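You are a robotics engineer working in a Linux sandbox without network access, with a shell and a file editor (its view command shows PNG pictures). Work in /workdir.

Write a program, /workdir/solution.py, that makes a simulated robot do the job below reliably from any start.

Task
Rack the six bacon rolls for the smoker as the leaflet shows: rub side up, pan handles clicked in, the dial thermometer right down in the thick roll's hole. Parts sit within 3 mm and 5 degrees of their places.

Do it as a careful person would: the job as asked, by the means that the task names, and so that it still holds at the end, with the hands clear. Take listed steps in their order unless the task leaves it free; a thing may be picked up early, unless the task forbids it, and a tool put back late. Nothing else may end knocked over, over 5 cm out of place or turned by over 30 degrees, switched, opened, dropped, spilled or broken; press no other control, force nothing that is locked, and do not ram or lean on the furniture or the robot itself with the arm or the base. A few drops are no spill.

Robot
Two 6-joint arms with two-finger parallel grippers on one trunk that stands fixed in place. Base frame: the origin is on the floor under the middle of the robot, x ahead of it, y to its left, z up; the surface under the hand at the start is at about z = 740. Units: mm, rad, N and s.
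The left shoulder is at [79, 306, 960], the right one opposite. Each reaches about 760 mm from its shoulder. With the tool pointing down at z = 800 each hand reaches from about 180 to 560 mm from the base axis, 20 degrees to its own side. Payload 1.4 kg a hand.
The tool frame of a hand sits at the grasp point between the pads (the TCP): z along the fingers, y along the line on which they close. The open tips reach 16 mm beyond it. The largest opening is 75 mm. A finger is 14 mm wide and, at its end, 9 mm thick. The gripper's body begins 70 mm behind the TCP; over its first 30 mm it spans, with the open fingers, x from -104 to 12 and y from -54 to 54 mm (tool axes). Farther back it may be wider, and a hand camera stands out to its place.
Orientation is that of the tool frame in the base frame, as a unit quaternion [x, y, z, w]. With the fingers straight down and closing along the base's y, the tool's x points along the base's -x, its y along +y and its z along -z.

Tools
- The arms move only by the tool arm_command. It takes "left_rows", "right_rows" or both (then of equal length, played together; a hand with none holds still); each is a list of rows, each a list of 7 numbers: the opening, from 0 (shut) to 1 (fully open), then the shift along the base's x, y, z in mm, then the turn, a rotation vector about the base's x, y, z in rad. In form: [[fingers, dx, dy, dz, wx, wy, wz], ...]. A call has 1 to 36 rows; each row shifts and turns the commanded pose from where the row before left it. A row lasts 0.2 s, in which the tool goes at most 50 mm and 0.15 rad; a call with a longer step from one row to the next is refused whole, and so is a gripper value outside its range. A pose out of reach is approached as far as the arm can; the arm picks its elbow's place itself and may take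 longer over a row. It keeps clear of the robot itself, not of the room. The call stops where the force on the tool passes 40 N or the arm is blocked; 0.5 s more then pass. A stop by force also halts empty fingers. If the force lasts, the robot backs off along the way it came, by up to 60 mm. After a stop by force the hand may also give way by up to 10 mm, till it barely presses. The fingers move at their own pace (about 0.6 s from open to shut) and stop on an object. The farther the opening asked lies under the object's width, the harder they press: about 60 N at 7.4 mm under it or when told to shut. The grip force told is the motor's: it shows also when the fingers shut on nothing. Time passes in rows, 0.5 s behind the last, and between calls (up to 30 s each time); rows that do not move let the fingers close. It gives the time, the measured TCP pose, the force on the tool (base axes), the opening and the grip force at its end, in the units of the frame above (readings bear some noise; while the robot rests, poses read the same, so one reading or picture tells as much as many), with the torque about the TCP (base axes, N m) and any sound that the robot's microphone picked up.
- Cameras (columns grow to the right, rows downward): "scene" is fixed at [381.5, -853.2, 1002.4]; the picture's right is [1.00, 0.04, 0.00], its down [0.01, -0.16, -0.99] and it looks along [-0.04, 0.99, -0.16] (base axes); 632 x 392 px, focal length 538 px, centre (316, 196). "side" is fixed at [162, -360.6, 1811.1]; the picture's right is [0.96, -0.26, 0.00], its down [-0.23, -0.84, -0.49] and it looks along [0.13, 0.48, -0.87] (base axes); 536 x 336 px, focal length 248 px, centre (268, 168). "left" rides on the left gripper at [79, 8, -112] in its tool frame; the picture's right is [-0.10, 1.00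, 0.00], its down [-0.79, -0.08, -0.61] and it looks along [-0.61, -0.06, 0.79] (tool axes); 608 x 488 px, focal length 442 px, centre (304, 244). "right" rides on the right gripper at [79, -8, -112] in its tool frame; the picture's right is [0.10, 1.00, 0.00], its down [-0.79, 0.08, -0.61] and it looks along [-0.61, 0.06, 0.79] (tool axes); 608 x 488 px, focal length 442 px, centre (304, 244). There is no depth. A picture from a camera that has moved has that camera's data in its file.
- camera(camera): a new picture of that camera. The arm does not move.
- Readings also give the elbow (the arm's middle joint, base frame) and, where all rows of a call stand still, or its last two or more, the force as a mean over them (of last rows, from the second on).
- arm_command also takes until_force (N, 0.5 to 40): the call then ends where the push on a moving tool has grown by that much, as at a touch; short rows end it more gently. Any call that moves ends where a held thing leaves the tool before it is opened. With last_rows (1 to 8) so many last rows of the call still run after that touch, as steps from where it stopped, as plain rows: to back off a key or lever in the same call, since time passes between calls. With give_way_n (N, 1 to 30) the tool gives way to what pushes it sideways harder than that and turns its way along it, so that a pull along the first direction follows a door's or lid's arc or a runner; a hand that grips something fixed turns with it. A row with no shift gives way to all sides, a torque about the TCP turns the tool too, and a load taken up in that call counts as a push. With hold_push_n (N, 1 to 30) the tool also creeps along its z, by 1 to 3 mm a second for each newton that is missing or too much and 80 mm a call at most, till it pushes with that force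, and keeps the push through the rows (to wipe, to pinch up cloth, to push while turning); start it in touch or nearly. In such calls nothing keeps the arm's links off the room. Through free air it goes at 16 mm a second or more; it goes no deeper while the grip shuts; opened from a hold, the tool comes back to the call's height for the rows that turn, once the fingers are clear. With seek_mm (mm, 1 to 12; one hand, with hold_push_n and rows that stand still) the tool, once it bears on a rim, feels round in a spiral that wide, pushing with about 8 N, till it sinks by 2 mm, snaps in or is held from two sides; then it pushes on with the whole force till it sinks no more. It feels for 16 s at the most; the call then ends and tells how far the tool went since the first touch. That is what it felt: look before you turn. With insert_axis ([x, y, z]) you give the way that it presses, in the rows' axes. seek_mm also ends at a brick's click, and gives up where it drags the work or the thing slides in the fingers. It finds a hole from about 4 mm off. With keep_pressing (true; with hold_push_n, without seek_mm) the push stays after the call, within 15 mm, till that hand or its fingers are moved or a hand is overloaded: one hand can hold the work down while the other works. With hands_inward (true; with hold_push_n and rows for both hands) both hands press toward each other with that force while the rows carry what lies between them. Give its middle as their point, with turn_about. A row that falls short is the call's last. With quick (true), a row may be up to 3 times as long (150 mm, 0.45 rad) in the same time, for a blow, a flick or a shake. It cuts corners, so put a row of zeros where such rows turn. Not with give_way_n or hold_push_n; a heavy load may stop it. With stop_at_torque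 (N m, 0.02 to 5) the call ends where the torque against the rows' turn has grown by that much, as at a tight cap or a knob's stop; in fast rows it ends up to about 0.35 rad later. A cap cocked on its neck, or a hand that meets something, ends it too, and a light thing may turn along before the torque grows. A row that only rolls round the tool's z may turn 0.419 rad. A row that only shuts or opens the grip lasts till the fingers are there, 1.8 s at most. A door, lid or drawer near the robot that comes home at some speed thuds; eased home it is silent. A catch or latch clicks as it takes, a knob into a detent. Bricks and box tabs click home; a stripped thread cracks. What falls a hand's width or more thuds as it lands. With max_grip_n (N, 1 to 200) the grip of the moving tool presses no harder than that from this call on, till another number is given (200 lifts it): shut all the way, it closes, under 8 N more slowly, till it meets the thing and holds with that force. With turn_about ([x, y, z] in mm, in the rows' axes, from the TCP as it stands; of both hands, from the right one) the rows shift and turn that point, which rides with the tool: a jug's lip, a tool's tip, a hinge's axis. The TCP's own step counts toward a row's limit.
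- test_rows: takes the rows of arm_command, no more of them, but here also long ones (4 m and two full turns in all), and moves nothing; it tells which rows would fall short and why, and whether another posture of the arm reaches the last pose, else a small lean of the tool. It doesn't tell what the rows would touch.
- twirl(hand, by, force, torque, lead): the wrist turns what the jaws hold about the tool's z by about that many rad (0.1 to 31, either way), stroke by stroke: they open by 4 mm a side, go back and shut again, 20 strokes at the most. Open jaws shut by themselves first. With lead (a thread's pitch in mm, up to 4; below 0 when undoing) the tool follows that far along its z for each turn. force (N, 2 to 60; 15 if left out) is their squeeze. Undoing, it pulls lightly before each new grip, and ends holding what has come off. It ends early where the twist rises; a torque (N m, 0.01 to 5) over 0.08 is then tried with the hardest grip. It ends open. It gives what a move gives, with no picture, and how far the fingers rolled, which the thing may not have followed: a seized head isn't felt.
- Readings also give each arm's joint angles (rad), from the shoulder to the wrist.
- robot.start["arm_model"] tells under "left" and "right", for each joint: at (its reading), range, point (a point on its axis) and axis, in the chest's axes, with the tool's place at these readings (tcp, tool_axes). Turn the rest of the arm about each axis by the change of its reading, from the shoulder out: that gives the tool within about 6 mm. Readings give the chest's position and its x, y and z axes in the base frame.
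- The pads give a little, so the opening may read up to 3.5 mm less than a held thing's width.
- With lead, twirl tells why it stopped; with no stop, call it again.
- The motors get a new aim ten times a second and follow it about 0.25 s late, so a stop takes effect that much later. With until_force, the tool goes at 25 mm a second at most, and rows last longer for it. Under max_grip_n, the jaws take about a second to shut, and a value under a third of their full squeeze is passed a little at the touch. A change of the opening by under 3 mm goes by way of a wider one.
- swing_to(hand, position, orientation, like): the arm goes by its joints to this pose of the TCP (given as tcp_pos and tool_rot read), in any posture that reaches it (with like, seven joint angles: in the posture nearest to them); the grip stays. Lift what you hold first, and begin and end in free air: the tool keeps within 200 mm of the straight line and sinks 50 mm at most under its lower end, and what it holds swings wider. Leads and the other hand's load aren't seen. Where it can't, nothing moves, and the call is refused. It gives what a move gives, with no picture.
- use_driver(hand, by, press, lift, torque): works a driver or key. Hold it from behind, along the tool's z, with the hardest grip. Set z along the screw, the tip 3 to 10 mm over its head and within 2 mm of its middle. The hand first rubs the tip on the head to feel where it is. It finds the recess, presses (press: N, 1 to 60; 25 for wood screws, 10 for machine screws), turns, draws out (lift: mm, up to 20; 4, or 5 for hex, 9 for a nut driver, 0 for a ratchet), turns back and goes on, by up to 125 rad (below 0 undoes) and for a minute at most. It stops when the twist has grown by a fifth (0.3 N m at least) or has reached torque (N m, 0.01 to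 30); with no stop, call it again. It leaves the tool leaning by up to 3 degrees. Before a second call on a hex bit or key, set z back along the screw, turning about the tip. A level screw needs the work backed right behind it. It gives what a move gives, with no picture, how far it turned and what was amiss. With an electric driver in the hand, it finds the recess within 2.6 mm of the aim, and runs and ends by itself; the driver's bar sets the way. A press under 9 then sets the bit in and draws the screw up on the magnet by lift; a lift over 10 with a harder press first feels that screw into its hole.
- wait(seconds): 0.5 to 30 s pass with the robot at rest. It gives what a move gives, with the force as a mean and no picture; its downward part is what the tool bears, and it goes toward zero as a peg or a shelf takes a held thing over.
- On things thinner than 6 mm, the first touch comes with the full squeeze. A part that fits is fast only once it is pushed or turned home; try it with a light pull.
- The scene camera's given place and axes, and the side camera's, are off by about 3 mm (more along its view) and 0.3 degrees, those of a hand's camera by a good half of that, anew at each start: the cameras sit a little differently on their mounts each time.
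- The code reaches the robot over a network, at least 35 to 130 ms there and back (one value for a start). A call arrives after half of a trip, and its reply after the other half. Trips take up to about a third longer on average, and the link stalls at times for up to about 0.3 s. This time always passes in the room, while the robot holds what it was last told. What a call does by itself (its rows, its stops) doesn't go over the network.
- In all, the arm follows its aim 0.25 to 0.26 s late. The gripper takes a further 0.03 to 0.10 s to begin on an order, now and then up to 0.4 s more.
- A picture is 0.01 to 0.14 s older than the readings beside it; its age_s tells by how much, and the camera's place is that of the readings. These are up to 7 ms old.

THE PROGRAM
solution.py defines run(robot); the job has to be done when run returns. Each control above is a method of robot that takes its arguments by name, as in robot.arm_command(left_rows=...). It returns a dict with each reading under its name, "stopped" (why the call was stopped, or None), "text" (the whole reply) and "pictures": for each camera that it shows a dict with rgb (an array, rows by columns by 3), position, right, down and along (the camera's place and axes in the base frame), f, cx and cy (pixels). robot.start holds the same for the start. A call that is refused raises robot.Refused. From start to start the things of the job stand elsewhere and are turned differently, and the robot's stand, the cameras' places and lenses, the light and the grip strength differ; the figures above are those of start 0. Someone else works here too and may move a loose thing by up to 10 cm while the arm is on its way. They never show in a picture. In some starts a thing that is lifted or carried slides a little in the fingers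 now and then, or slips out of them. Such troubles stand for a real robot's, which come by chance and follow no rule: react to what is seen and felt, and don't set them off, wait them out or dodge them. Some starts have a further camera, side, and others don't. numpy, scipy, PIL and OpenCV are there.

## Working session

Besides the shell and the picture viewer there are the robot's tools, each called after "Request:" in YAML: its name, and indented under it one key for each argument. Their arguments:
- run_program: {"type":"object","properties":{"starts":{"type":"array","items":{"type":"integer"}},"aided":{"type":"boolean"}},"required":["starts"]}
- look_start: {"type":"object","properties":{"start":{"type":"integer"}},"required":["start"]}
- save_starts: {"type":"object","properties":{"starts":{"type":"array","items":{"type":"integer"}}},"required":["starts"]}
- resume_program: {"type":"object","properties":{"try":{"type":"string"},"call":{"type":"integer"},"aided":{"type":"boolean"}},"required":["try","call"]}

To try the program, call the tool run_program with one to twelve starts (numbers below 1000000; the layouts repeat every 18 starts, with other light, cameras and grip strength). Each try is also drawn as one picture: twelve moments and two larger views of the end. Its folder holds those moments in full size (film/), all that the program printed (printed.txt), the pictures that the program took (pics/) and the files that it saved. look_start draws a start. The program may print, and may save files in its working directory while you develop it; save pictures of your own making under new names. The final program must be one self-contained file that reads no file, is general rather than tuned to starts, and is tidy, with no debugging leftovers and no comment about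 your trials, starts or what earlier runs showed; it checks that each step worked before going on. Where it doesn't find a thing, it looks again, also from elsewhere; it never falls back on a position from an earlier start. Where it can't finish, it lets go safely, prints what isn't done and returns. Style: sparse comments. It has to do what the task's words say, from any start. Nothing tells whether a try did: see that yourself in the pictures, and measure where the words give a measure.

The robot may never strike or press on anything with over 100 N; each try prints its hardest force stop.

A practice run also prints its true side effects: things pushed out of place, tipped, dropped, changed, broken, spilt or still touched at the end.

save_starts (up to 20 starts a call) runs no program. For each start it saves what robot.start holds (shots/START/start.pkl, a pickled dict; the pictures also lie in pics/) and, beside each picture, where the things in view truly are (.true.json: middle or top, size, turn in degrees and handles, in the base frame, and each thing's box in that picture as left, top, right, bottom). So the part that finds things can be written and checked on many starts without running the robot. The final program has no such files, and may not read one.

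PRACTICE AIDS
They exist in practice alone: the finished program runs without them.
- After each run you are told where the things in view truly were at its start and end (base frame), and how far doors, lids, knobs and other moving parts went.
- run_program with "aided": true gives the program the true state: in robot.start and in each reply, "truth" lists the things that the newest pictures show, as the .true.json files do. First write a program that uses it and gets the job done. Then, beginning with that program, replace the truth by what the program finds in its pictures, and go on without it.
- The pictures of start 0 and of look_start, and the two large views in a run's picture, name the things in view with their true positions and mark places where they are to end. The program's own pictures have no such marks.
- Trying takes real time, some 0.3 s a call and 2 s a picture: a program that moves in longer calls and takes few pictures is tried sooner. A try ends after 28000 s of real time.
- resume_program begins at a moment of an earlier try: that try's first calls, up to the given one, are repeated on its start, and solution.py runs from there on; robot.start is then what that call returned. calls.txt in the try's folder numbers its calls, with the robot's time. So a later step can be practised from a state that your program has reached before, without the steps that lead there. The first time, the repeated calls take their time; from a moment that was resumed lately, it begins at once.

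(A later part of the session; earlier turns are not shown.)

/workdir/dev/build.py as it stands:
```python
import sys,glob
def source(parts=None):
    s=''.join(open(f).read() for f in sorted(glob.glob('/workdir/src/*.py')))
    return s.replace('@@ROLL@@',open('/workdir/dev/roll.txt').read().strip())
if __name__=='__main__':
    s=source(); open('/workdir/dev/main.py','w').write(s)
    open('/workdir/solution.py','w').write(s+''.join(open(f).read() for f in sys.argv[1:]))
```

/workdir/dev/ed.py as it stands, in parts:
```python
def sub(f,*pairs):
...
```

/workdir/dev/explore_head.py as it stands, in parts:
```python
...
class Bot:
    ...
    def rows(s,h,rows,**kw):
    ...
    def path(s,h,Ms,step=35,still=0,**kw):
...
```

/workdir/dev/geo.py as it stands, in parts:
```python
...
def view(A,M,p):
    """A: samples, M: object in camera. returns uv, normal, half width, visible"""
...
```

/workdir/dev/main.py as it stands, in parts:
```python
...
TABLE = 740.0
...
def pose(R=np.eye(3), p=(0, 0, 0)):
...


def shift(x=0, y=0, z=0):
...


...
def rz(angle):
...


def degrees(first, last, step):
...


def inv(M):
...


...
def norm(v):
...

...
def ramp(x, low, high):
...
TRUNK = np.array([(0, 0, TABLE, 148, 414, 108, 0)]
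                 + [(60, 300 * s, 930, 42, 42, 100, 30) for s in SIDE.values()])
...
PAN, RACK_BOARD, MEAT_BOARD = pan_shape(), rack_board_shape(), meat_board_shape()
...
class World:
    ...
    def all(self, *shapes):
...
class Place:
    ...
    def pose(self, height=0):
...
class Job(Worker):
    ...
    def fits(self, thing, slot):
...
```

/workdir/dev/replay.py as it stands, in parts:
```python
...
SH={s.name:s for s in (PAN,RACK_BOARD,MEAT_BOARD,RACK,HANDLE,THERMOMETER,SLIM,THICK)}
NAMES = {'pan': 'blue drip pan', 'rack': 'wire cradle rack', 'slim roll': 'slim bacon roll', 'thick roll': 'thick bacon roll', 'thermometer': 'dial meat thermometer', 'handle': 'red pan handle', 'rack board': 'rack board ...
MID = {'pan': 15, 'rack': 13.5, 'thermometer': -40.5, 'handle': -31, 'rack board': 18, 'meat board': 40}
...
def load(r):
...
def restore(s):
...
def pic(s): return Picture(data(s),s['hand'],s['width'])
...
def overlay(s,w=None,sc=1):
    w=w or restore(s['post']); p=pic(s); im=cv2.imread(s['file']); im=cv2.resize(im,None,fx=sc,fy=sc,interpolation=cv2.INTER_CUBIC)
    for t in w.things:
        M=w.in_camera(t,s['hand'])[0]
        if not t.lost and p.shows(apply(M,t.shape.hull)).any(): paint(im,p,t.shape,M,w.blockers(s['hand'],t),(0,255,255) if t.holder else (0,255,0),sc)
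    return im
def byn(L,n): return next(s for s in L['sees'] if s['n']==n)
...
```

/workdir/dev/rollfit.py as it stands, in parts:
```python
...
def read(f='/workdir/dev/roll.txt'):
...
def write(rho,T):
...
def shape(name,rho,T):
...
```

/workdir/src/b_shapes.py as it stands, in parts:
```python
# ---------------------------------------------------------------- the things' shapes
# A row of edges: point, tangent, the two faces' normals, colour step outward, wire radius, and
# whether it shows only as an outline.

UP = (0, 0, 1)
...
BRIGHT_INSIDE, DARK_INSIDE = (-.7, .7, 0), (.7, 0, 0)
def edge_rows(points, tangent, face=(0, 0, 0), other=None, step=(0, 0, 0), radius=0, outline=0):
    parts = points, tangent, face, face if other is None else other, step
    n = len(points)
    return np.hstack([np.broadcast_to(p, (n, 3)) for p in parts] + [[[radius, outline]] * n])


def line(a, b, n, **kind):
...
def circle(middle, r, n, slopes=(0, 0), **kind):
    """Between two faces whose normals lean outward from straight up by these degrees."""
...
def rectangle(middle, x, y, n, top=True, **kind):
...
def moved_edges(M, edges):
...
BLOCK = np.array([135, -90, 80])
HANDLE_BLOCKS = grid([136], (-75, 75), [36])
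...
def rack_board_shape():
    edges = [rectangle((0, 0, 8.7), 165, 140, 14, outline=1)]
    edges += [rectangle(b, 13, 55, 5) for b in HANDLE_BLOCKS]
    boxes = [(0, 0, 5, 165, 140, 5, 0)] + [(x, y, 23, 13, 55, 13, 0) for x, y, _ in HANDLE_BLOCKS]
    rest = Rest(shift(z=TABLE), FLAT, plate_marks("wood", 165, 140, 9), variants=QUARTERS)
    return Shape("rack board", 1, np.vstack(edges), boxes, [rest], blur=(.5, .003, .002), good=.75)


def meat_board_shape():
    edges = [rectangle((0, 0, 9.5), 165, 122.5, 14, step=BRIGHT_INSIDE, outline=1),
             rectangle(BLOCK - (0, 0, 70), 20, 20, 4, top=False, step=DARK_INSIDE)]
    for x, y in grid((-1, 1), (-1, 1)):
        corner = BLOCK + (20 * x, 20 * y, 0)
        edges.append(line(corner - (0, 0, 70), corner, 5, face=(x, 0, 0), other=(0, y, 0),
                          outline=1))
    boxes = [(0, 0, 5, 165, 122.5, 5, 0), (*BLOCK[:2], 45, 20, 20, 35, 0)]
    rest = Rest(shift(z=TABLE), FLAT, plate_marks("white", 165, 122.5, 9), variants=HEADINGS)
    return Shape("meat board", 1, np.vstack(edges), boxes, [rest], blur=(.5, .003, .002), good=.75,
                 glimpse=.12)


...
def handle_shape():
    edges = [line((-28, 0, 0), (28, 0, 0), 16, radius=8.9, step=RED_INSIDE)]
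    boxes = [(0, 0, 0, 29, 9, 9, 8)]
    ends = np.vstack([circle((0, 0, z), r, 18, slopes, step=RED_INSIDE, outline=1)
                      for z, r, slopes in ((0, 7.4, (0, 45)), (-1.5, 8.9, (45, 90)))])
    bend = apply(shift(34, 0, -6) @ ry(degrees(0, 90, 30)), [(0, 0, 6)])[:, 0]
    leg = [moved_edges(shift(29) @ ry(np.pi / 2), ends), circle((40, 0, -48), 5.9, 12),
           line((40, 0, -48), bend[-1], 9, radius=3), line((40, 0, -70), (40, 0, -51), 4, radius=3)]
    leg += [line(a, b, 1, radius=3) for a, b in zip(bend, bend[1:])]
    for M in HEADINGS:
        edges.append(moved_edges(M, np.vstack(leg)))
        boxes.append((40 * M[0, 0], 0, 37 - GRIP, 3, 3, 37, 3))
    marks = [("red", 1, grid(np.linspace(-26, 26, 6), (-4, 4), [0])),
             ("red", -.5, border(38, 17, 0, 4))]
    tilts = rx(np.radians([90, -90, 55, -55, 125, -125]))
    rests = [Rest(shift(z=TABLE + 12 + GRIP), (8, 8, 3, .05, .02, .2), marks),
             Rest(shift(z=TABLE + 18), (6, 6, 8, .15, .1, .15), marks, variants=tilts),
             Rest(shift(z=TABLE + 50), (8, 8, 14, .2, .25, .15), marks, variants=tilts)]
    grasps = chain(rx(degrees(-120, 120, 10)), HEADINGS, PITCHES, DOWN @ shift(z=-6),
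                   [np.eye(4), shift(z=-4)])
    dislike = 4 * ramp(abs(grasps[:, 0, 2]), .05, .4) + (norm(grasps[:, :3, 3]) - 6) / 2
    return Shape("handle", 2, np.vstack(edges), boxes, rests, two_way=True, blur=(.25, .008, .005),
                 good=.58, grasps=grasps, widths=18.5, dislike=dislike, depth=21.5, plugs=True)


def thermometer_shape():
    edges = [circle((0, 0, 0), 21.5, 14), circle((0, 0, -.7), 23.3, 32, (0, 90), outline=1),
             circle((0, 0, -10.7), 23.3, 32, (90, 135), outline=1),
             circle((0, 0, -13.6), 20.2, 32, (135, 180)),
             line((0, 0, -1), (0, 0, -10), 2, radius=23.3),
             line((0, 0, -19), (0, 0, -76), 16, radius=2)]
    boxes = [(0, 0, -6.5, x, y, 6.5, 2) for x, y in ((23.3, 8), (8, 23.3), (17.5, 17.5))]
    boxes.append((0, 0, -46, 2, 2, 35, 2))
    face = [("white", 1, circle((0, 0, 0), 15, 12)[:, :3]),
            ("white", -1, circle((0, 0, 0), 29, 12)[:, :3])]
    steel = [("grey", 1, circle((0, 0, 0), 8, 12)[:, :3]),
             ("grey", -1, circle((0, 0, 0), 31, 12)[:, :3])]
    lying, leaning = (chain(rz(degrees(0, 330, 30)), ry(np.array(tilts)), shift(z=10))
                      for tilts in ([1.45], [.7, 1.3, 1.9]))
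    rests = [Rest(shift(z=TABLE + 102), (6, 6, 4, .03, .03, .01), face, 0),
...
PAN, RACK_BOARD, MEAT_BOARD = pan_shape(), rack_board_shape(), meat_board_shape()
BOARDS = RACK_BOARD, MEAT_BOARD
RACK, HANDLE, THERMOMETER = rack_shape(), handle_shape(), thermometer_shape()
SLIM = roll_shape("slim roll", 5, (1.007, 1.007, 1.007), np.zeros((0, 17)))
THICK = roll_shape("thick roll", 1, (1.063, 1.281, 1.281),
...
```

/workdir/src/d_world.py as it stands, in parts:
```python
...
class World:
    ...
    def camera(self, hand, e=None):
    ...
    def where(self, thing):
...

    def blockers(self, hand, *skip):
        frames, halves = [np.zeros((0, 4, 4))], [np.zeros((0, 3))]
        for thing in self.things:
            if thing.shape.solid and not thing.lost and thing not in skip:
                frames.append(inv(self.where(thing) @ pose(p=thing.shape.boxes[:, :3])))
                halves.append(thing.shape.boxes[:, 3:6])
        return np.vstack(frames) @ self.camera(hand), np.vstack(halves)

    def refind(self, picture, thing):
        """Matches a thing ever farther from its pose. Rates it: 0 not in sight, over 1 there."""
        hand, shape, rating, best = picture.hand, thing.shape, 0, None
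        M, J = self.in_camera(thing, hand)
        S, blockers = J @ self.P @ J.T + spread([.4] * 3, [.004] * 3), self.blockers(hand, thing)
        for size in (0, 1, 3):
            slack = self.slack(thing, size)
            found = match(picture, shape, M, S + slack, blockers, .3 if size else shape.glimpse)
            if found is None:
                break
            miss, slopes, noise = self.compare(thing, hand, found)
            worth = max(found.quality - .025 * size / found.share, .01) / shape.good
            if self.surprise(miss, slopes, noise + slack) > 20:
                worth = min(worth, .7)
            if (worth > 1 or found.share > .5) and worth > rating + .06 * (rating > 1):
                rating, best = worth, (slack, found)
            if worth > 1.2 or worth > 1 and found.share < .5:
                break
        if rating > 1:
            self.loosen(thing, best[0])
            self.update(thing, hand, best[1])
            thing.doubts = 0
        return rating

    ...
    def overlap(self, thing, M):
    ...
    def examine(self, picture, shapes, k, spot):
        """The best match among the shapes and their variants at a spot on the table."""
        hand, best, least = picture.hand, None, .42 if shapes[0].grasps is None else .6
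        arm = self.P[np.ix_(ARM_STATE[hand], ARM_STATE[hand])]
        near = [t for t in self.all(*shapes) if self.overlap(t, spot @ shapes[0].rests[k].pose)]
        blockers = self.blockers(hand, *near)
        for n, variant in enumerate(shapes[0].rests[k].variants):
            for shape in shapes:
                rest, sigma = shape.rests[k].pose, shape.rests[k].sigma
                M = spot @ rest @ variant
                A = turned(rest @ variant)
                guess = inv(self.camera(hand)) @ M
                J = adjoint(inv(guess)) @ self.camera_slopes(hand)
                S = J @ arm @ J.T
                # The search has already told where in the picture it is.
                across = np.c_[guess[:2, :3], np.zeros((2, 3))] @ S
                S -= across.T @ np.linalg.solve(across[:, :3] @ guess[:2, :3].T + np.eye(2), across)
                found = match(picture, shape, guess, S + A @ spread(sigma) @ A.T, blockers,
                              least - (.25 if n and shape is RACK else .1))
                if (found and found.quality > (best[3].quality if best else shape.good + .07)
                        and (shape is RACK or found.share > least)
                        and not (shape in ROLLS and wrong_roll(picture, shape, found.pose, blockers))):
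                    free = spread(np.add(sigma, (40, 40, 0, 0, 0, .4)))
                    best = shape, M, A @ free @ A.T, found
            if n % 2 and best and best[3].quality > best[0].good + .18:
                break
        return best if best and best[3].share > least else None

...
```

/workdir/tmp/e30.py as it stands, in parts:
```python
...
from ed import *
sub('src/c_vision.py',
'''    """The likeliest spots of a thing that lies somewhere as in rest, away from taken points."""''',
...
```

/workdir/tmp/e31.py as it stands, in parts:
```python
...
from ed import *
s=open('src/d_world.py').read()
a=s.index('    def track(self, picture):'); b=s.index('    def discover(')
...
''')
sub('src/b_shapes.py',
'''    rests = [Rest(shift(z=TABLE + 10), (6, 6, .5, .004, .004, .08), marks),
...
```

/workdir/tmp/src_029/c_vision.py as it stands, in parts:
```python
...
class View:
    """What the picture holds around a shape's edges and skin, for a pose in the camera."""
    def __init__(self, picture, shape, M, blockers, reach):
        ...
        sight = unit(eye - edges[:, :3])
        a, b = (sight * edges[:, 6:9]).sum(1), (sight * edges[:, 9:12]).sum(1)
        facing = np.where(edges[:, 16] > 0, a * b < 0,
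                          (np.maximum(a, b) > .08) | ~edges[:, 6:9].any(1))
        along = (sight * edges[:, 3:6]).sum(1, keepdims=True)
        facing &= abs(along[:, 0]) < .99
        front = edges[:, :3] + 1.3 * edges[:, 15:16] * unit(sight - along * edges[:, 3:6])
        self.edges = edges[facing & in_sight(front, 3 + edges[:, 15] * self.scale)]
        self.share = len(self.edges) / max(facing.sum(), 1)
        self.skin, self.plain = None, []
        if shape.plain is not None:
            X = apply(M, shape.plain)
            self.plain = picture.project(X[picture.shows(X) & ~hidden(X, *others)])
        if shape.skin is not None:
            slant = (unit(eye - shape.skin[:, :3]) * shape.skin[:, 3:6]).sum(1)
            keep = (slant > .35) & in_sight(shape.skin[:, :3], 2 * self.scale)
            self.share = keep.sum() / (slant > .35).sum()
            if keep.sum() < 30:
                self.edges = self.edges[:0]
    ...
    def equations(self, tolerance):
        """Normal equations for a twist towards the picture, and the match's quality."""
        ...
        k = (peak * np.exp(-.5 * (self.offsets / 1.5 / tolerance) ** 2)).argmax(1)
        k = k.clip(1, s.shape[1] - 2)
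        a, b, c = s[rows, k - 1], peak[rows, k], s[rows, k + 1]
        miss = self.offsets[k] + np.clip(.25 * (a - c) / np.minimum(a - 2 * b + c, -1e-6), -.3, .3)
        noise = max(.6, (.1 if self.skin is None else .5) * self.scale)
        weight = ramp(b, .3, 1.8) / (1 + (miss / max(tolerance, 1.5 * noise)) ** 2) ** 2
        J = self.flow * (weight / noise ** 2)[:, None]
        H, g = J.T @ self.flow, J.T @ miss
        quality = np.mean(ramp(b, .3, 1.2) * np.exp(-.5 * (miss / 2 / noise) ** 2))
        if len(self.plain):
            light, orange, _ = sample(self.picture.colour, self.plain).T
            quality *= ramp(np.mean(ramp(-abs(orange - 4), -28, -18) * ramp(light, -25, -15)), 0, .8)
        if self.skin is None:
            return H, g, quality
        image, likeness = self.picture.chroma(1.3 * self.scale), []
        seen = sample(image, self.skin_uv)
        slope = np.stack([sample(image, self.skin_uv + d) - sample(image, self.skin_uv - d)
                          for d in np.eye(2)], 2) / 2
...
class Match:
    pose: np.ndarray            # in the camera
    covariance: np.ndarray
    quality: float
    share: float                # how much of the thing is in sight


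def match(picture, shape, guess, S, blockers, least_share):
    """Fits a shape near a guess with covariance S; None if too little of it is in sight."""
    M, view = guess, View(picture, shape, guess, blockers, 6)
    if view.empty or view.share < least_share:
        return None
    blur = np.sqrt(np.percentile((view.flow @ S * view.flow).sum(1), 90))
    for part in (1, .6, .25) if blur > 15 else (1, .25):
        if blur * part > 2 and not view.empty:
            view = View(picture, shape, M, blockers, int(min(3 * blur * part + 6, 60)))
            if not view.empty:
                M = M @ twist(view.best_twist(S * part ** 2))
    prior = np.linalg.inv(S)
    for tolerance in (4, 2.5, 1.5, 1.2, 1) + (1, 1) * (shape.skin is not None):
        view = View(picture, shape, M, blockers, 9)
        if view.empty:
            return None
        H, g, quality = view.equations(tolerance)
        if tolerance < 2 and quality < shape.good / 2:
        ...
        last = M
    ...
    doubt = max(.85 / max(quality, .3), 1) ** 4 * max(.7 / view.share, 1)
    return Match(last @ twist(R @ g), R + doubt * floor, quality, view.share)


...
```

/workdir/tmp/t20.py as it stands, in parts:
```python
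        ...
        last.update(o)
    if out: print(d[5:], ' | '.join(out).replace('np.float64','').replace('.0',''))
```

```bash
cd /workdir && sed -n 1,8p runs/031_start0/notes.txt | cut -c1-330; sed -n 61,75p runs/031_start0/notes.txt | cut -c1-240;  SC=.7 C=3 python dev/replay.py 031_start0:36,44,57,70,38,47
```

```text
 #4 l 0.3s pan 0.96/0.5*
 #6 l 0.1s pan 0.94/0.6
 #8 l 0.1s pan 0.94/0.6
 #10 l 7.7s slim0 0.90/0.9** (7.6,2.1,-2.1;-1,1), slim1 0.92/0.9* (6.9,1.4,-1.7;-1,3), slim2 0.88/1.0* (7.3,2.7,-2.7;-1,3), slim3 0.88/1.0* (8.1,5.5,-3.8;-1,1), thick 0.80/0.7** (7.6,1.4,0.9;1,-6), meatB 0.87/0.5* (47.5,-40.8,-0.0;-91,0)
 #12 l 6.6s pan 0.90/0.6, slim0 0.90/0.8, slim1 0.89/1.0, slim2 0.87/0.7 (-0.4,1.3,-1.0;-0,3), meatB!! 0.43/0.7** (40.7,-40.8,0.1;-91,0), slim4 0.94/1.0* (-0.1,0.3,-2.3;0,1), ther 0.71/1.0** (42.5,-28.9,-26.5;0,39)
 #14 l 0.3s pan 1.00/0.1, ther 0.76/0.8 (0.4,0.4,-2.0;0,1)
 #16 l 1.0s pan 0.96/0.1, slim0 0.69/0.9**, slim1 0.73/0.8** (0.3,-0.0,-1.4;-0,1), slim4 0.68/0.9**, ther 0.75/0.8
 #19 r 0.3s pan 0.96/0.6*
PUT ther w=45.2 final=False at [384.1 222.4 839. ] z=[0.74, -0.18, -0.65] intool [-4.8 -0.2  3.3]
 #89 l 0.2s pan 1.00/0.2, ther 0.83/1.0 (0.9,-1.0,-0.0;0,-1), handle1 0.80/0.3 (1.4,-1.8,-1.7;1,0)
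     m#90 [-0.7  0.1 67.1 -0.4  0.1  0.1] F [0.4, -0.2, -0.6]
     m#91 [-0.3 -1.1 65.7 -0.2  0.1 -0.2] F [-0.2, -0.9, -0.1]
     m#92 [-0.1  0.1 66.   0.  -0.  -0. ] F [0.3, -0.1, 0.0]
 #93 l 0.2s pan 0.99/0.2, ther 0.80/1.0 (0.6,-0.0,0.1;0,0), handle1 0.78/0.3 (1.4,-1.7,-1.7;1,0)
     m#94 [ 0.6 -0.1 53.9 -0.   0.  -0.2] F [-1.1, -0.1, 0.1]
     m#95 [ 0.2  0.2 -4.5 -0.  -0.  -0.1] F [0.2, 0.2, -0.3]
 #98 l 0.4s pan 0.77/0.3, slim1 0.83/0.6, ther!! 0.50/0.7** (-15.7,61.9,25.4;0,-94), rackB 0.97/0.2, handle1 0.79/0.6 (1.4,-1.1,-1.2;1,1)
LOCATE ther
 #100 l 0.4s pan 0.95/0.3, slim1 0.88/1.0, ther!! 0.02/0.8** (-15.4,61.9,25.2;0,-94)
 #102 l 7.6s pan 0.90/0.6, slim0 0.90/1.0, slim1 0.91/1.0, slim2 0.87/0.2 (0.2,0.7,-1.2;-0,3), slim4 0.89/0.6, rack0 0.96/0.6, handle0 0.85/0.3
 #104 l 4.7s pan 0.98/0.3, slim0 0.90/0.8, slim1 0.92/0.9, slim2 0.90/0.6 (0.4,0.7,-1.5;-1,3), thick 0.74/0.4 (1.2,-0.7,0.1;0,-4), meatB!! 0.55/0.5** (41.7,-42.5,0.1;-90,0), slim4 0.92/0.6
 #106 l 8.1s pan 0.91/0.3, slim4 0.80/0.8
 #109 r 8.7s pan 0.93/0.8, slim0 0.84/0.3, slim1 0.85/0.6, handle1 0.90/0.5
```

View /workdir/tmp/m.png

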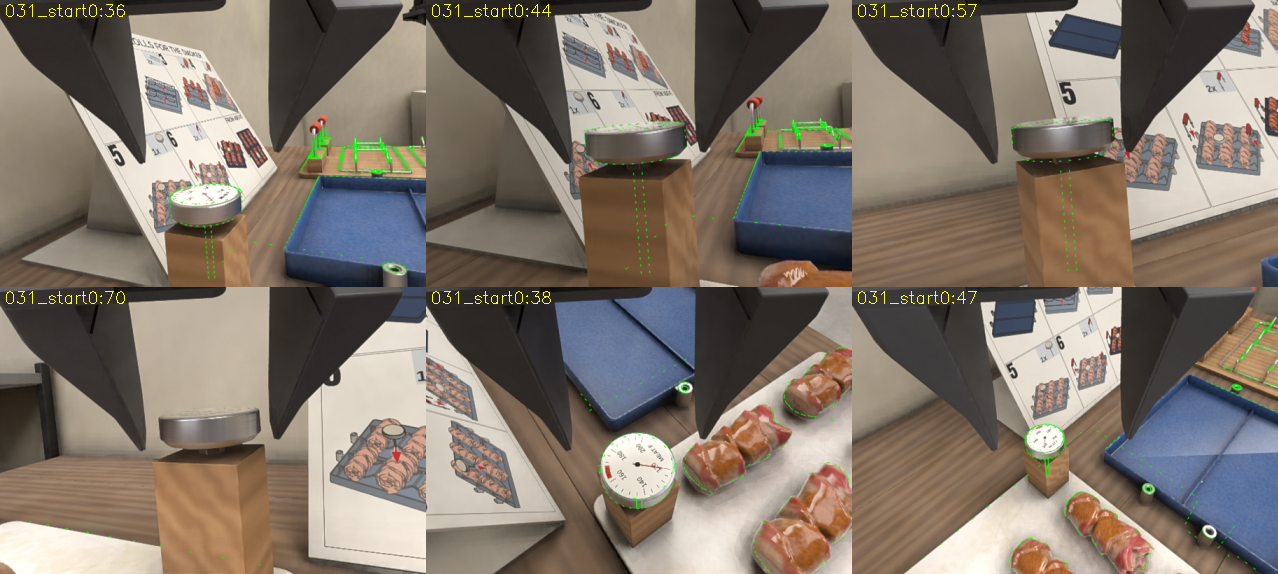

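```bash
cd /workdir && cat > tmp/t34.py <<'EOF'
"""things that are wrong or unknown at the end of the survey"""
import sys,glob,re; sys.path.insert(0,'/workdir/dev')
from replay import *
for d in sorted(sum([glob.glob(f'/workdir/runs/{a}*') for a in sys.argv[1:]],[])):
    try: L=load(d.split('/')[-1])
    except Exception: continue
    txt=open(d+'/notes.txt').read().split('WORK_ON')[0]; n=int(re.findall(r'\n #(\d+)',txt)[-1]); T={}
    for s in L['sees']:
        if s['n']<=n:
            for t in s['truth'] or []: T[t['name'],round(t['centre'][0]/25),round(t['centre'][1]/25)]=t
    w=restore(byn(L,n)['post']); tp=next(t for t in T.values() if t['name']==NAMES['pan']); G=shift(*tp['centre'][:2],TABLE)@rz(np.radians(tp['yaw']+90))@inv(w.all(PAN)[0].pose); out=[]
    for t in w.things:
        W=G@t.pose@shift(z=MID.get(t.shape.name,0)); e=min([norm(u['centre']-W[:3,3]) for u in T.values() if u['name']==NAMES[t.shape.name]],default=-1)
        if not 0<=e<7 or t.lost: out.append(f'{t.shape.name} {e:.0f} lost={t.lost}')
    print(d.split('/')[-1],n,len(w.things),out)
EOF
python tmp/t34.py 023 024 026 029 030 031; grep -h -B6 "slipped out" runs/0{24,26,29}*/notes.txt | grep -v "m#" | cut -c1-210
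```

```text
023_start10 42 14 ['handle 72 lost=False', 'handle 72 lost=False']
023_start12 42 14 ['handle 72 lost=False', 'handle 72 lost=False']
023_start16 40 8 []
024_start1 21 14 ['handle 72 lost=False', 'handle 72 lost=False']
024_start2 31 14 ['handle 73 lost=False', 'handle 72 lost=False']
024_start4 27 14 ['rack 80 lost=False', 'handle 72 lost=False', 'handle 72 lost=False']
024_start5 19 14 ['handle 73 lost=False', 'handle 72 lost=False']
024_start6 28 14 ['handle 72 lost=False', 'handle 72 lost=False']
024_start8 25 14 ['handle 72 lost=False', 'handle 72 lost=False']
026_start10 33 14 []
026_start13 35 14 []
026_start14 25 14 []
026_start15 27 14 ['thick roll 11 lost=False']
026_start16 94 8 []
026_start17 25 14 []
026_start8 52 14 ['thermometer 295 lost=False']
029_start12 32 14 []
029_start14 29 14 []
029_start15 27 14 []
029_start16 33 14 ['rack 79 lost=False']
030_start0 23 14 []
030_start1 33 14 []
030_start2 31 14 ['thermometer 246 lost=False']
030_start3 27 14 []
030_start5 25 14 []
030_start9 27 14 []
031_start0 34 14 ['meat board 58 lost=False']
031_start2 31 14 []
031_start3 75 14 []
031_start5 29 14 []
031_start9 25 14 []
 #409 l 0.3s pan 0.87/0.1, slim4 0.91/1.0 (0.9,2.4,1.5;0,1)
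PUT slim4 w=42.3 final=True at [326.9  11.6 776.2] z=[0.0, 0.01, -1.0] intool [-0.7  0.1  8. ]
   #410 stopped in row 8 (left hand): the held thing left the tool; the commanded pose is now the measured one F [1.8, -1.5, -0.3]
MISHAP the arm met something
  => off [ 67.1 152.1  57.7  -0.5   0.5 -62.9]
BACK_OFF 
MISHAP the slim roll slipped out
--
 #422 l 0.2s slim4 0.87/1.0 (0.5,-0.2,0.1;-1,0)
PUT slim4 w=42.0 final=True at [327.2  11.6 776.2] z=[-0.38, -0.0, -0.93] intool [-0.5 -0.3  7.9]
   #423 stopped in row 8 (left hand): the held thing left the tool; the commanded pose is now the measured one F [2.2, -2.4, 0.1]
MISHAP the arm met something
  => off [ 63.9 165.5  73.8  -2.5  -4.8 -67.7]
BACK_OFF 
MISHAP the slim roll slipped out
--
WORK_ON near rack
PICK rack1 right w=58 at [ 366.2 -345.3  750.3] z=[-0.0, -0.0, -1.0] y=[-1.0, -0.04, 0.0]
 #54 r 0.1s pan 0.99/0.0, rack1 0.96/0.6
 #56 r 0.1s rack1 0.92/0.6
 #58 r 0.1s rack1 0.90/0.5
   #61 stopped in row 9 (right hand): the held thing left the tool; the commanded pose is now the measured one F [1.1, -0.1, 1.1]
MISHAP the rack slipped out
--
   #247 stopped in row 7 (left hand): the held thing left the tool; the commanded pose is now the measured one F [-1.1, -0.2, 0.6]
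MISHAP the arm met something
  => off [118.3 414.1 107.2  -4.7   4.9  55. ]
BACK_OFF 
WORK_ON thick roll
PUT thick w=34.2 final=True at [405.    1.2 781.2] z=[0.38, 0.01, -0.93] intool [-1.1 -1.8  7.4]
MISHAP the thick roll slipped out
--
 #190 l 0.1s pan 0.80/0.2, slim3 0.85/0.9 (0.8,1.5,2.5;1,1)
 #192 l 0.1s slim3 0.88/1.0 (0.7,1.4,2.2;0,0)
 #194 l 0.1s slim3 0.87/1.0 (0.7,1.4,2.1;0,0)
 #199 l 0.1s slim3 0.90/1.0 (-0.9,1.4,2.5;0,1)
PUT slim3 w=41.9 final=True at [410.3 113.6 776.1] z=[-0.01, -0.12, -0.99] intool [-0.  -0.4  8.9]
   #200 stopped in row 16 (left hand): the held thing left the tool; the commanded pose is now the measured one F [2.2, -1.6, -0.1]
MISHAP the slim roll slipped out
--
 #52 r 0.1s rack1 0.94/0.6 (3.0,-1.1,0.3;1,0)
 #54 r 0.1s rack1 0.91/0.6 (2.9,-1.0,0.3;1,0)
 #56 r 0.1s rack1 0.89/0.5 (2.9,-1.0,0.3;1,0)
 #60 r 0.1s rack1 0.85/0.4 (2.4,-1.6,-0.3;1,0)
PUT rack1 w=57.0 final=True at [395.   39.1 744.1] z=[0.0, 0.08, -1.0] intool [ 1.  -0.2 21.2]
   #61 stopped in row 21 (right hand): the held thing left the tool; the commanded pose is now the measured one F [1.5, 1.4, 0.0]
MISHAP the rack slipped out
```

```bash
cd /workdir && sed -n 1,16p runs/030_start2/notes.txt | grep -o "^ #[0-9]* . [0-9.]*s\|ther[^,]*\(([^)]*)\)\?\|meatB[^,]*" | tr '\n' ' '; echo;  sed -n '1,/WORK_ON/p' runs/031_start3/notes.txt | grep -o "^ #[0-9]* . [0-9.]*s\|ther[^,]*\|meatB[^,]*\|rackB[^,]*" | tr '\n' ' '; echo; sed -n '1,/WORK_ON/p' runs/026_start8/notes.txt | grep -o "^ #[0-9]* . [0-9.]*s\|ther[^,]*\|meatB[^,]*" | tr '\n' ' '
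```

```text
 #4 l 0.3s  #6 l 0.1s  #8 l 0.1s  #10 l 4.6s ther 0.70/0.7** (-114.0,215.0,-40.1;0,74)  #12 l 0.5s ther 0.67/0.5 (-115.6,216.2,-44.3;0,80)  #14 l 1.2s  #16 l 1.1s  #18 l 0.7s meatB 0.95/0.2*  #21 r 0.3s  #23 r 0.2s meatB 0.99/0.2  #25 r 2.8s  #27 r 0.3s  #29 r 0.4s  #31 r 0.3s thermometer 
 #4 l 0.4s  #6 l 0.5s  #8 l 0.1s  #10 l 46.4s meatB 0.96/0.5* (3.0  #12 l 19.0s  #14 l 2.9s meatB 0.97/0.5 ther 0.91/0.8 (-1.4  #16 l 0.5s  #18 l 0.4s  #20 l 0.4s meatB 0.99/0.3 ther 0.87/0.7  #22 l 0.8s meatB 0.99/0.3  #25 r 46.9s  #27 r 22.5s  #30 l 1.4s  #33 r 0.3s  #36 l 0.4s  #38 l 0.6s  #40 l 0.4s  #43 r 0.3s  #45 r 0.3s  #48 l 4.9s meatB 0.97/0.4 ther 0.86/0.8  #50 l 13.7s  #53 r 20.0s  #56 l 7.1s  #59 r 0.3s  #62 l 0.3s  #64 l 0.9s meatB 0.99/0.5  #67 r 0.3s  #69 r 0.1s  #71 r 1.8s rackB 0.94/0.5* (8.3  #73 r 0.3s rackB 0.98/0.3  #75 r 0.3s rackB 0.92/0.5 thermometer 
 #4 l 0.4s  #6 l 0.1s  #8 l 0.1s  #10 l 24.0s meatB 0.93/0.6* (0.8  #12 l 6.0s meatB 0.98/0.5 (0.5 ther 0.77/1.0** (96.7  #14 l 15.7s ther!! 0.65/0.8** (96.7  #16 l 11.0s meatB 0.97/0.2 (0.7 ther!! 0.65/0.7** (96.7  #18 l 10.5s ther!! 0.59/1.0** (96.9  #20 l 8.2s meatB 0.97/0.4  #22 l 2.3s ther 0.78/0.7* (-125.6  #24 l 9.8s ther!! 0.42/1.0** (-125.6  #26 l 11.9s ther!! 0.15/0.8** (-125.6  #28 l 11.8s ther!! 0.41/1.0** (-125.6  #30 l 8.8s meatB 0.99/0.3  #32 l 1.2s ther 0.92/0.7** (-270.9  #35 l 0.4s ther 0.85/0.7* (-273.2  #38 r 0.4s  #40 r 0.2s meatB 0.94/0.3  #42 r 2.0s  #44 r 0.6s  #46 r 0.6s  #48 r 2.2s  #50 r 0.5s  #52 r 0.2s 
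```

```bash
cd /workdir && sed -n '1,/WORK_ON/p' runs/031_start3/notes.txt | cut -c1-200 | sed -n 4,24p; SC=.7 C=3 python dev/replay.py 030_start2:10,12 026_start8:32,35 031_start3:10,25
```

```text
 #10 l 46.4s slim0 0.91/1.0* (5.8,10.7,-4.0;0,1), thick 0.91/0.8** (5.7,12.8,-3.2;0,1), slim1 0.92/1.0* (5.6,10.6,-3.4;0,1), meatB 0.96/0.5* (3.0,12.7,0.0;0,0)
 #12 l 19.0s slim0 0.87/0.9 (-0.5,11.2,-0.8;-0,0), thick 0.89/1.0 (-0.5,12.2,-0.3;0,0), slim2 0.91/1.0* (-0.2,13.2,-2.7;-0,2)
 #14 l 2.9s pan 0.97/0.3, slim0 0.90/0.9 (0.9,0.2,-2.0;-0,0), thick 0.82/0.4 (0.9,1.4,-1.8;0,0), slim1 0.90/1.0 (1.5,0.2,-2.4;-0,1), meatB 0.97/0.5, slim2 0.90/0.8 (0.5,1.4,-2.0;-0,1), slim3 0.87/0.9*
 #16 l 0.5s slim0 0.81/0.2 (0.7,-0.3,-1.9;-0,1), thick 0.76/1.0 (0.6,0.8,-1.8;0,0), slim2 0.80/0.4 (0.4,0.8,-1.8;-0,1)
 #18 l 0.4s pan 0.90/0.6, slim1 0.89/1.0 (1.5,0.2,-2.4;-0,1)
 #20 l 0.4s pan 0.98/0.1, meatB 0.99/0.3, ther 0.87/0.7
 #22 l 0.8s slim0 0.90/1.0 (0.7,0.2,-1.8;-0,1), slim1 0.88/0.7 (1.4,0.3,-2.2;-0,1), meatB 0.99/0.3, slim2 0.66/1.0**, slim3!! 0.15/1.0**
 #25 r 46.9s 
 #27 r 22.5s 
 #30 l 1.4s pan 0.93/0.4, slim1 0.92/0.8 (1.1,-0.2,-1.8;-0,1), slim3 0.84/1.0*
 #33 r 0.3s 
 #36 l 0.4s 
 #38 l 0.6s thick 0.71/0.3, slim2 0.73/0.9**
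 #40 l 0.4s 
 #43 r 0.3s 
 #45 r 0.3s 
 #48 l 4.9s pan 0.90/0.2, slim0 0.81/1.0, thick 0.86/0.3, slim1 0.82/0.6, meatB 0.97/0.4, slim3 0.74/0.7**, ther 0.86/0.8
 #50 l 13.7s 
 #53 r 20.0s 
 #56 l 7.1s pan 0.95/0.6
 #59 r 0.3s 
```

View /workdir/tmp/m.png

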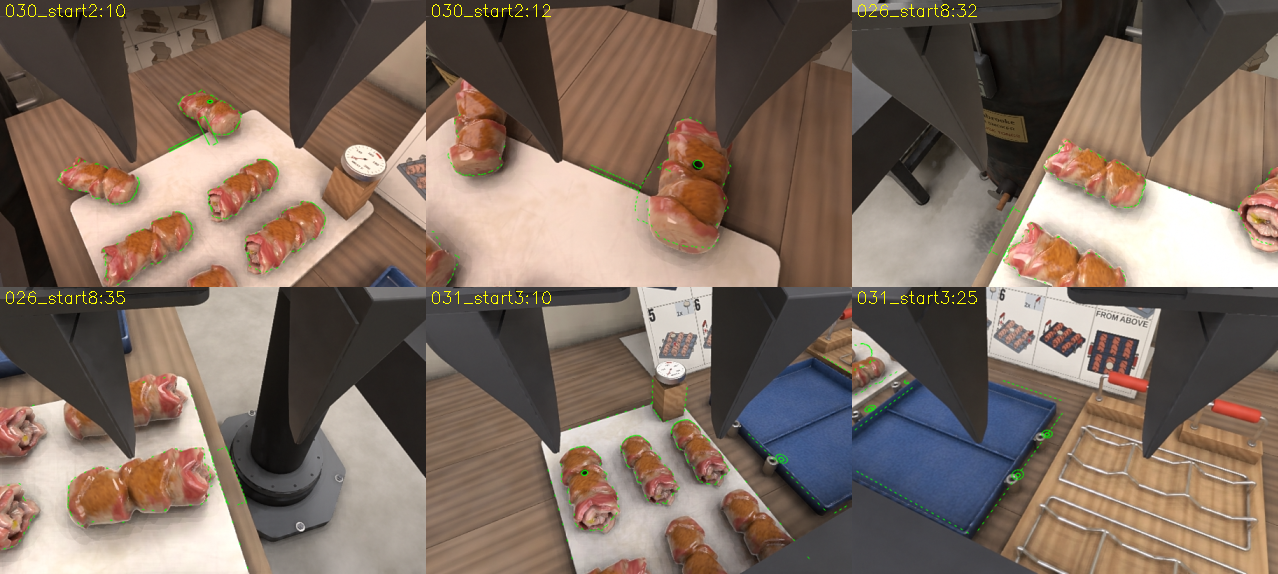

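```bash
cd /workdir && cp -r src tmp/src_031 && cat > tmp/e32.py <<'EOF'
import sys; sys.path.insert(0,'dev')
from ed import *
sub('src/b_shapes.py',
'''# A row of edges: point, tangent, the two faces' normals, colour step outward, wire radius, and
# whether it shows only as an outline.
''','''# A row of edges: point, tangent, the two faces' normals, colour step outward, wire radius,
# whether it shows only as an outline, and whether it belongs to the thing's telltale part.
''',
'''[[[radius, outline]] * n])
''','''[[[radius, outline, 0]] * n])


def telltale(edges):
    return [np.c_[rows[:, :-1], np.ones(len(rows))] for rows in edges]
''',
'''    edges += [rectangle(b, 13, 55, 5) for b in HANDLE_BLOCKS]
''','''    edges += telltale(rectangle(b, 13, 55, 5) for b in HANDLE_BLOCKS)
''',
'''    edges = [rectangle((0, 0, 9.5), 165, 122.5, 14, step=BRIGHT_INSIDE, outline=1),
             rectangle(BLOCK - (0, 0, 70), 20, 20, 4, top=False, step=DARK_INSIDE)]
''','''    block = [rectangle(BLOCK - (0, 0, 70), 20, 20, 4, top=False, step=DARK_INSIDE)]
''',
'''        edges.append(line(corner - (0, 0, 70), corner, 5, face=(x, 0, 0), other=(0, y, 0),
                          outline=1))
''','''        block.append(line(corner - (0, 0, 70), corner, 5, face=(x, 0, 0), other=(0, y, 0),
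                          outline=1))
    edges = [rectangle((0, 0, 9.5), 165, 122.5, 14, step=BRIGHT_INSIDE, outline=1), *telltale(block)]
''',
'''    edges = [circle((0, 0, 0), 21.5, 14), circle((0, 0, -.7), 23.3, 32, (0, 90), outline=1),
             circle((0, 0, -10.7), 23.3, 32, (90, 135), outline=1),
             circle((0, 0, -13.6), 20.2, 32, (135, 180)),
             line((0, 0, -1), (0, 0, -10), 2, radius=23.3),
             line((0, 0, -19), (0, 0, -76), 16, radius=2)]
''','''    dial = [circle((0, 0, 0), 21.5, 14), circle((0, 0, -.7), 23.3, 32, (0, 90), outline=1),
            circle((0, 0, -10.7), 23.3, 32, (90, 135), outline=1),
            circle((0, 0, -13.6), 20.2, 32, (135, 180)),
            line((0, 0, -1), (0, 0, -10), 2, radius=23.3)]
    edges = [*telltale(dial), line((0, 0, -19), (0, 0, -76), 16, radius=2)]
''',
'''        edges.append(moved_edges(M, np.vstack(leg)))
''','''        edges += telltale(moved_edges(M, rows) for rows in leg)
''',
'np.zeros((0, 17))','np.zeros((0, 18))')
sub('src/c_vision.py',
'''        self.share = len(self.edges) / max(facing.sum(), 1)
''','''        self.share = len(self.edges) / max(facing.sum(), 1)
        self.telltales = edges[facing, 17].sum()
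''',
'''        quality = np.mean(ramp(b, .3, 1.2) * np.exp(-.5 * (miss / 2 / noise) ** 2))
''','''        fits = ramp(b, .3, 1.2) * np.exp(-.5 * (miss / 2 / noise) ** 2)
        quality = fits.mean()
        self.proof = fits @ self.edges[:, 17] / self.telltales if self.telltales else 1
''',
'''    share: float                # how much of the thing is in sight
''','''    share: float                # how much of the thing is in sight
    proof: float = 0            # how much of its telltale part was found
''',
'''R + doubt * floor, quality, view.share)''','''R + doubt * floor, quality, view.share, view.proof)''')
s=open('src/d_world.py').read()
a=s.index('    def blockers('); b=s.index('    def refind(')
s=s[:a]+'''    def blockers(self, hand, skip, *more):
        bodies = [(t.shape.boxes, self.where(t)) for t in self.things
                  if t.shape.solid and not t.lost and t not in skip] + [(TRUNK, np.eye(4)), *more]
        frames = np.vstack([inv(M @ pose(p=boxes[:, :3])) for boxes, M in bodies])
        return frames @ self.camera(hand), np.vstack([boxes[:, 3:6] for boxes, _ in bodies])

'''+s[b:]
open('src/d_world.py','w').write(s)
sub('src/d_world.py','self.blockers(hand, thing)','self.blockers(hand, [thing])',
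'''        blockers = self.blockers(hand, *near)
''','''        block = MEAT_BOARD.boxes[1:], spot @ shift(*-BLOCK[:2], TABLE)
        blockers = self.blockers(hand, near, *[block] * (shapes[0] is THERMOMETER and not k))
''')
sub('dev/replay.py',"w.blockers(s['hand'],t)","w.blockers(s['hand'],[t])")
EOF
python tmp/e32.py && cat > tmp/t35.py <<'EOF'
"""proof of true and false matches"""
import sys,glob; sys.path.insert(0,'/workdir/dev')
from replay import *
from multiprocessing import Pool
cv2.setNumThreads(1)
def one(r):
    L=load(r); out=[]; tpan=None
    for s in L['sees']:
        tp=[t for t in s['truth'] or [] if t['name']==NAMES['pan']]
        if tp: tpan=shift(*tp[0]['centre'][:2],TABLE)@rz(np.radians(tp[0]['yaw']+90))
        if not s['wanted'] or tpan is None: continue
        w=restore(s['post']); h=s['hand']; p=None
        if not w.all(PAN): continue
        G=tpan@inv(w.all(PAN)[0].pose)
        if G[0,0]<0: G=tpan@rz(np.pi)@inv(w.all(PAN)[0].pose)
        for name,g,m in s['matches']:
            sh=SH[name]
            if not m or sh not in (THERMOMETER,HANDLE,*BOARDS) or m[1]<sh.good+.04 or m[2]<(.42 if sh in BOARDS else .6): continue
            W=w.camera(h)@m[0]; C=G@W@shift(z=MID[name]); tr=[u for u in s['truth'] if u['name']==NAMES[name]]
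            u=min(tr,key=lambda u:norm(u['centre']-C[:3,3]),default=None); ok=bool(u and norm(u['centre']-C[:3,3])<25 and abs(np.degrees(np.arccos(C[2,2].clip(-1,1)))-u['tilt'])<15)
            p=p or pic(s); v=View(p,sh,m[0],w.blockers(h,[t for t in w.all(sh) if w.overlap(t,W) or sh.count==1]),9)
            if not v.empty: q=v.equations(1)[2]; out.append((name,ok,round(v.proof,2),round(q,2),r,s['n'],u and u['tilt']))
    return out
rs=[d.split('/')[-1] for a in sys.argv[1:] for d in sorted(glob.glob(f'/workdir/runs/{a}*'))]
with Pool(2) as p: R=sum(p.map(one,rs),[])
for name in sorted({r[0] for r in R}):
    for ok in (True,False):
        v=[r for r in R if r[:2]==(name,ok)]
        if v: print(name,ok,len(v),np.percentile([r[2] for r in v],[0,5,10,25,50,75,90,100]).round(2), '' if ok else [r[2:6] for r in sorted(v,key=lambda r:-r[2])[:6]])
v=[r for r in R if r[:2]==('thermometer',True) and r[6]>30]; print('lying',[r[2] for r in v])
v=[r for r in R if r[:2]==('handle',True) and r[6]>30]; print('lying',[r[2] for r in v])
EOF
python tmp/t35.py 026 029 030 031 | sed 's/np.float64//g'
```

```text
handle True 104 [0.4  0.57 0.61 0.67 0.71 0.74 0.77 0.92] 
handle False 20 [0.24 0.32 0.33 0.35 0.38 0.41 0.47 0.58] [((0.58), (0.69), '031_start5', 123), ((0.55), (0.72), '026_start17', 21), ((0.46), (0.78), '029_start15', 23), ((0.45), (0.83), '031_start5', 117), ((0.42), (0.63), '031_start0', 27), ((0.41), (0.68), '026_start8', 46)]
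meat board True 83 [0.   0.34 0.47 0.75 0.86 0.96 0.98 1.  ] 
meat board False 2 [0.82 0.83 0.84 0.86 0.91 0.96 0.98 1.  ] [(1, (0.76), '031_start0', 10), ((0.82), (0.99), '026_start16', 58)]
rack board True 77 [0.05 0.46 0.48 0.57 0.72 0.8  0.91 0.96] 
thermometer True 67 [0.42 0.57 0.64 0.78 0.86 0.9  0.93 0.94] 
thermometer False 105 [0.21 0.38 0.49 0.63 0.72 0.81 0.9  0.93] [((0.93), (0.7), '031_start9', 60), ((0.93), (0.69), '031_start9', 60), ((0.93), (0.7), '031_start9', 60), ((0.93), (0.7), '031_start9', 60), ((0.93), (0.7), '031_start9', 60), ((0.93), (0.67), '031_start9', 60)]
lying [(0.51), (0.53), (0.42), (0.63), (0.73), (0.64), (0.89), (0.83), (0.65), (0.85), (0.67), (0.84), (0.82), (0.72), (0.77), (0.57), (0.58)]
lying [(0.64), (0.84), (0.92), (0.79), (0.73), (0.73), (0.67), (0.84), (0.84), (0.68), (0.75)]
```

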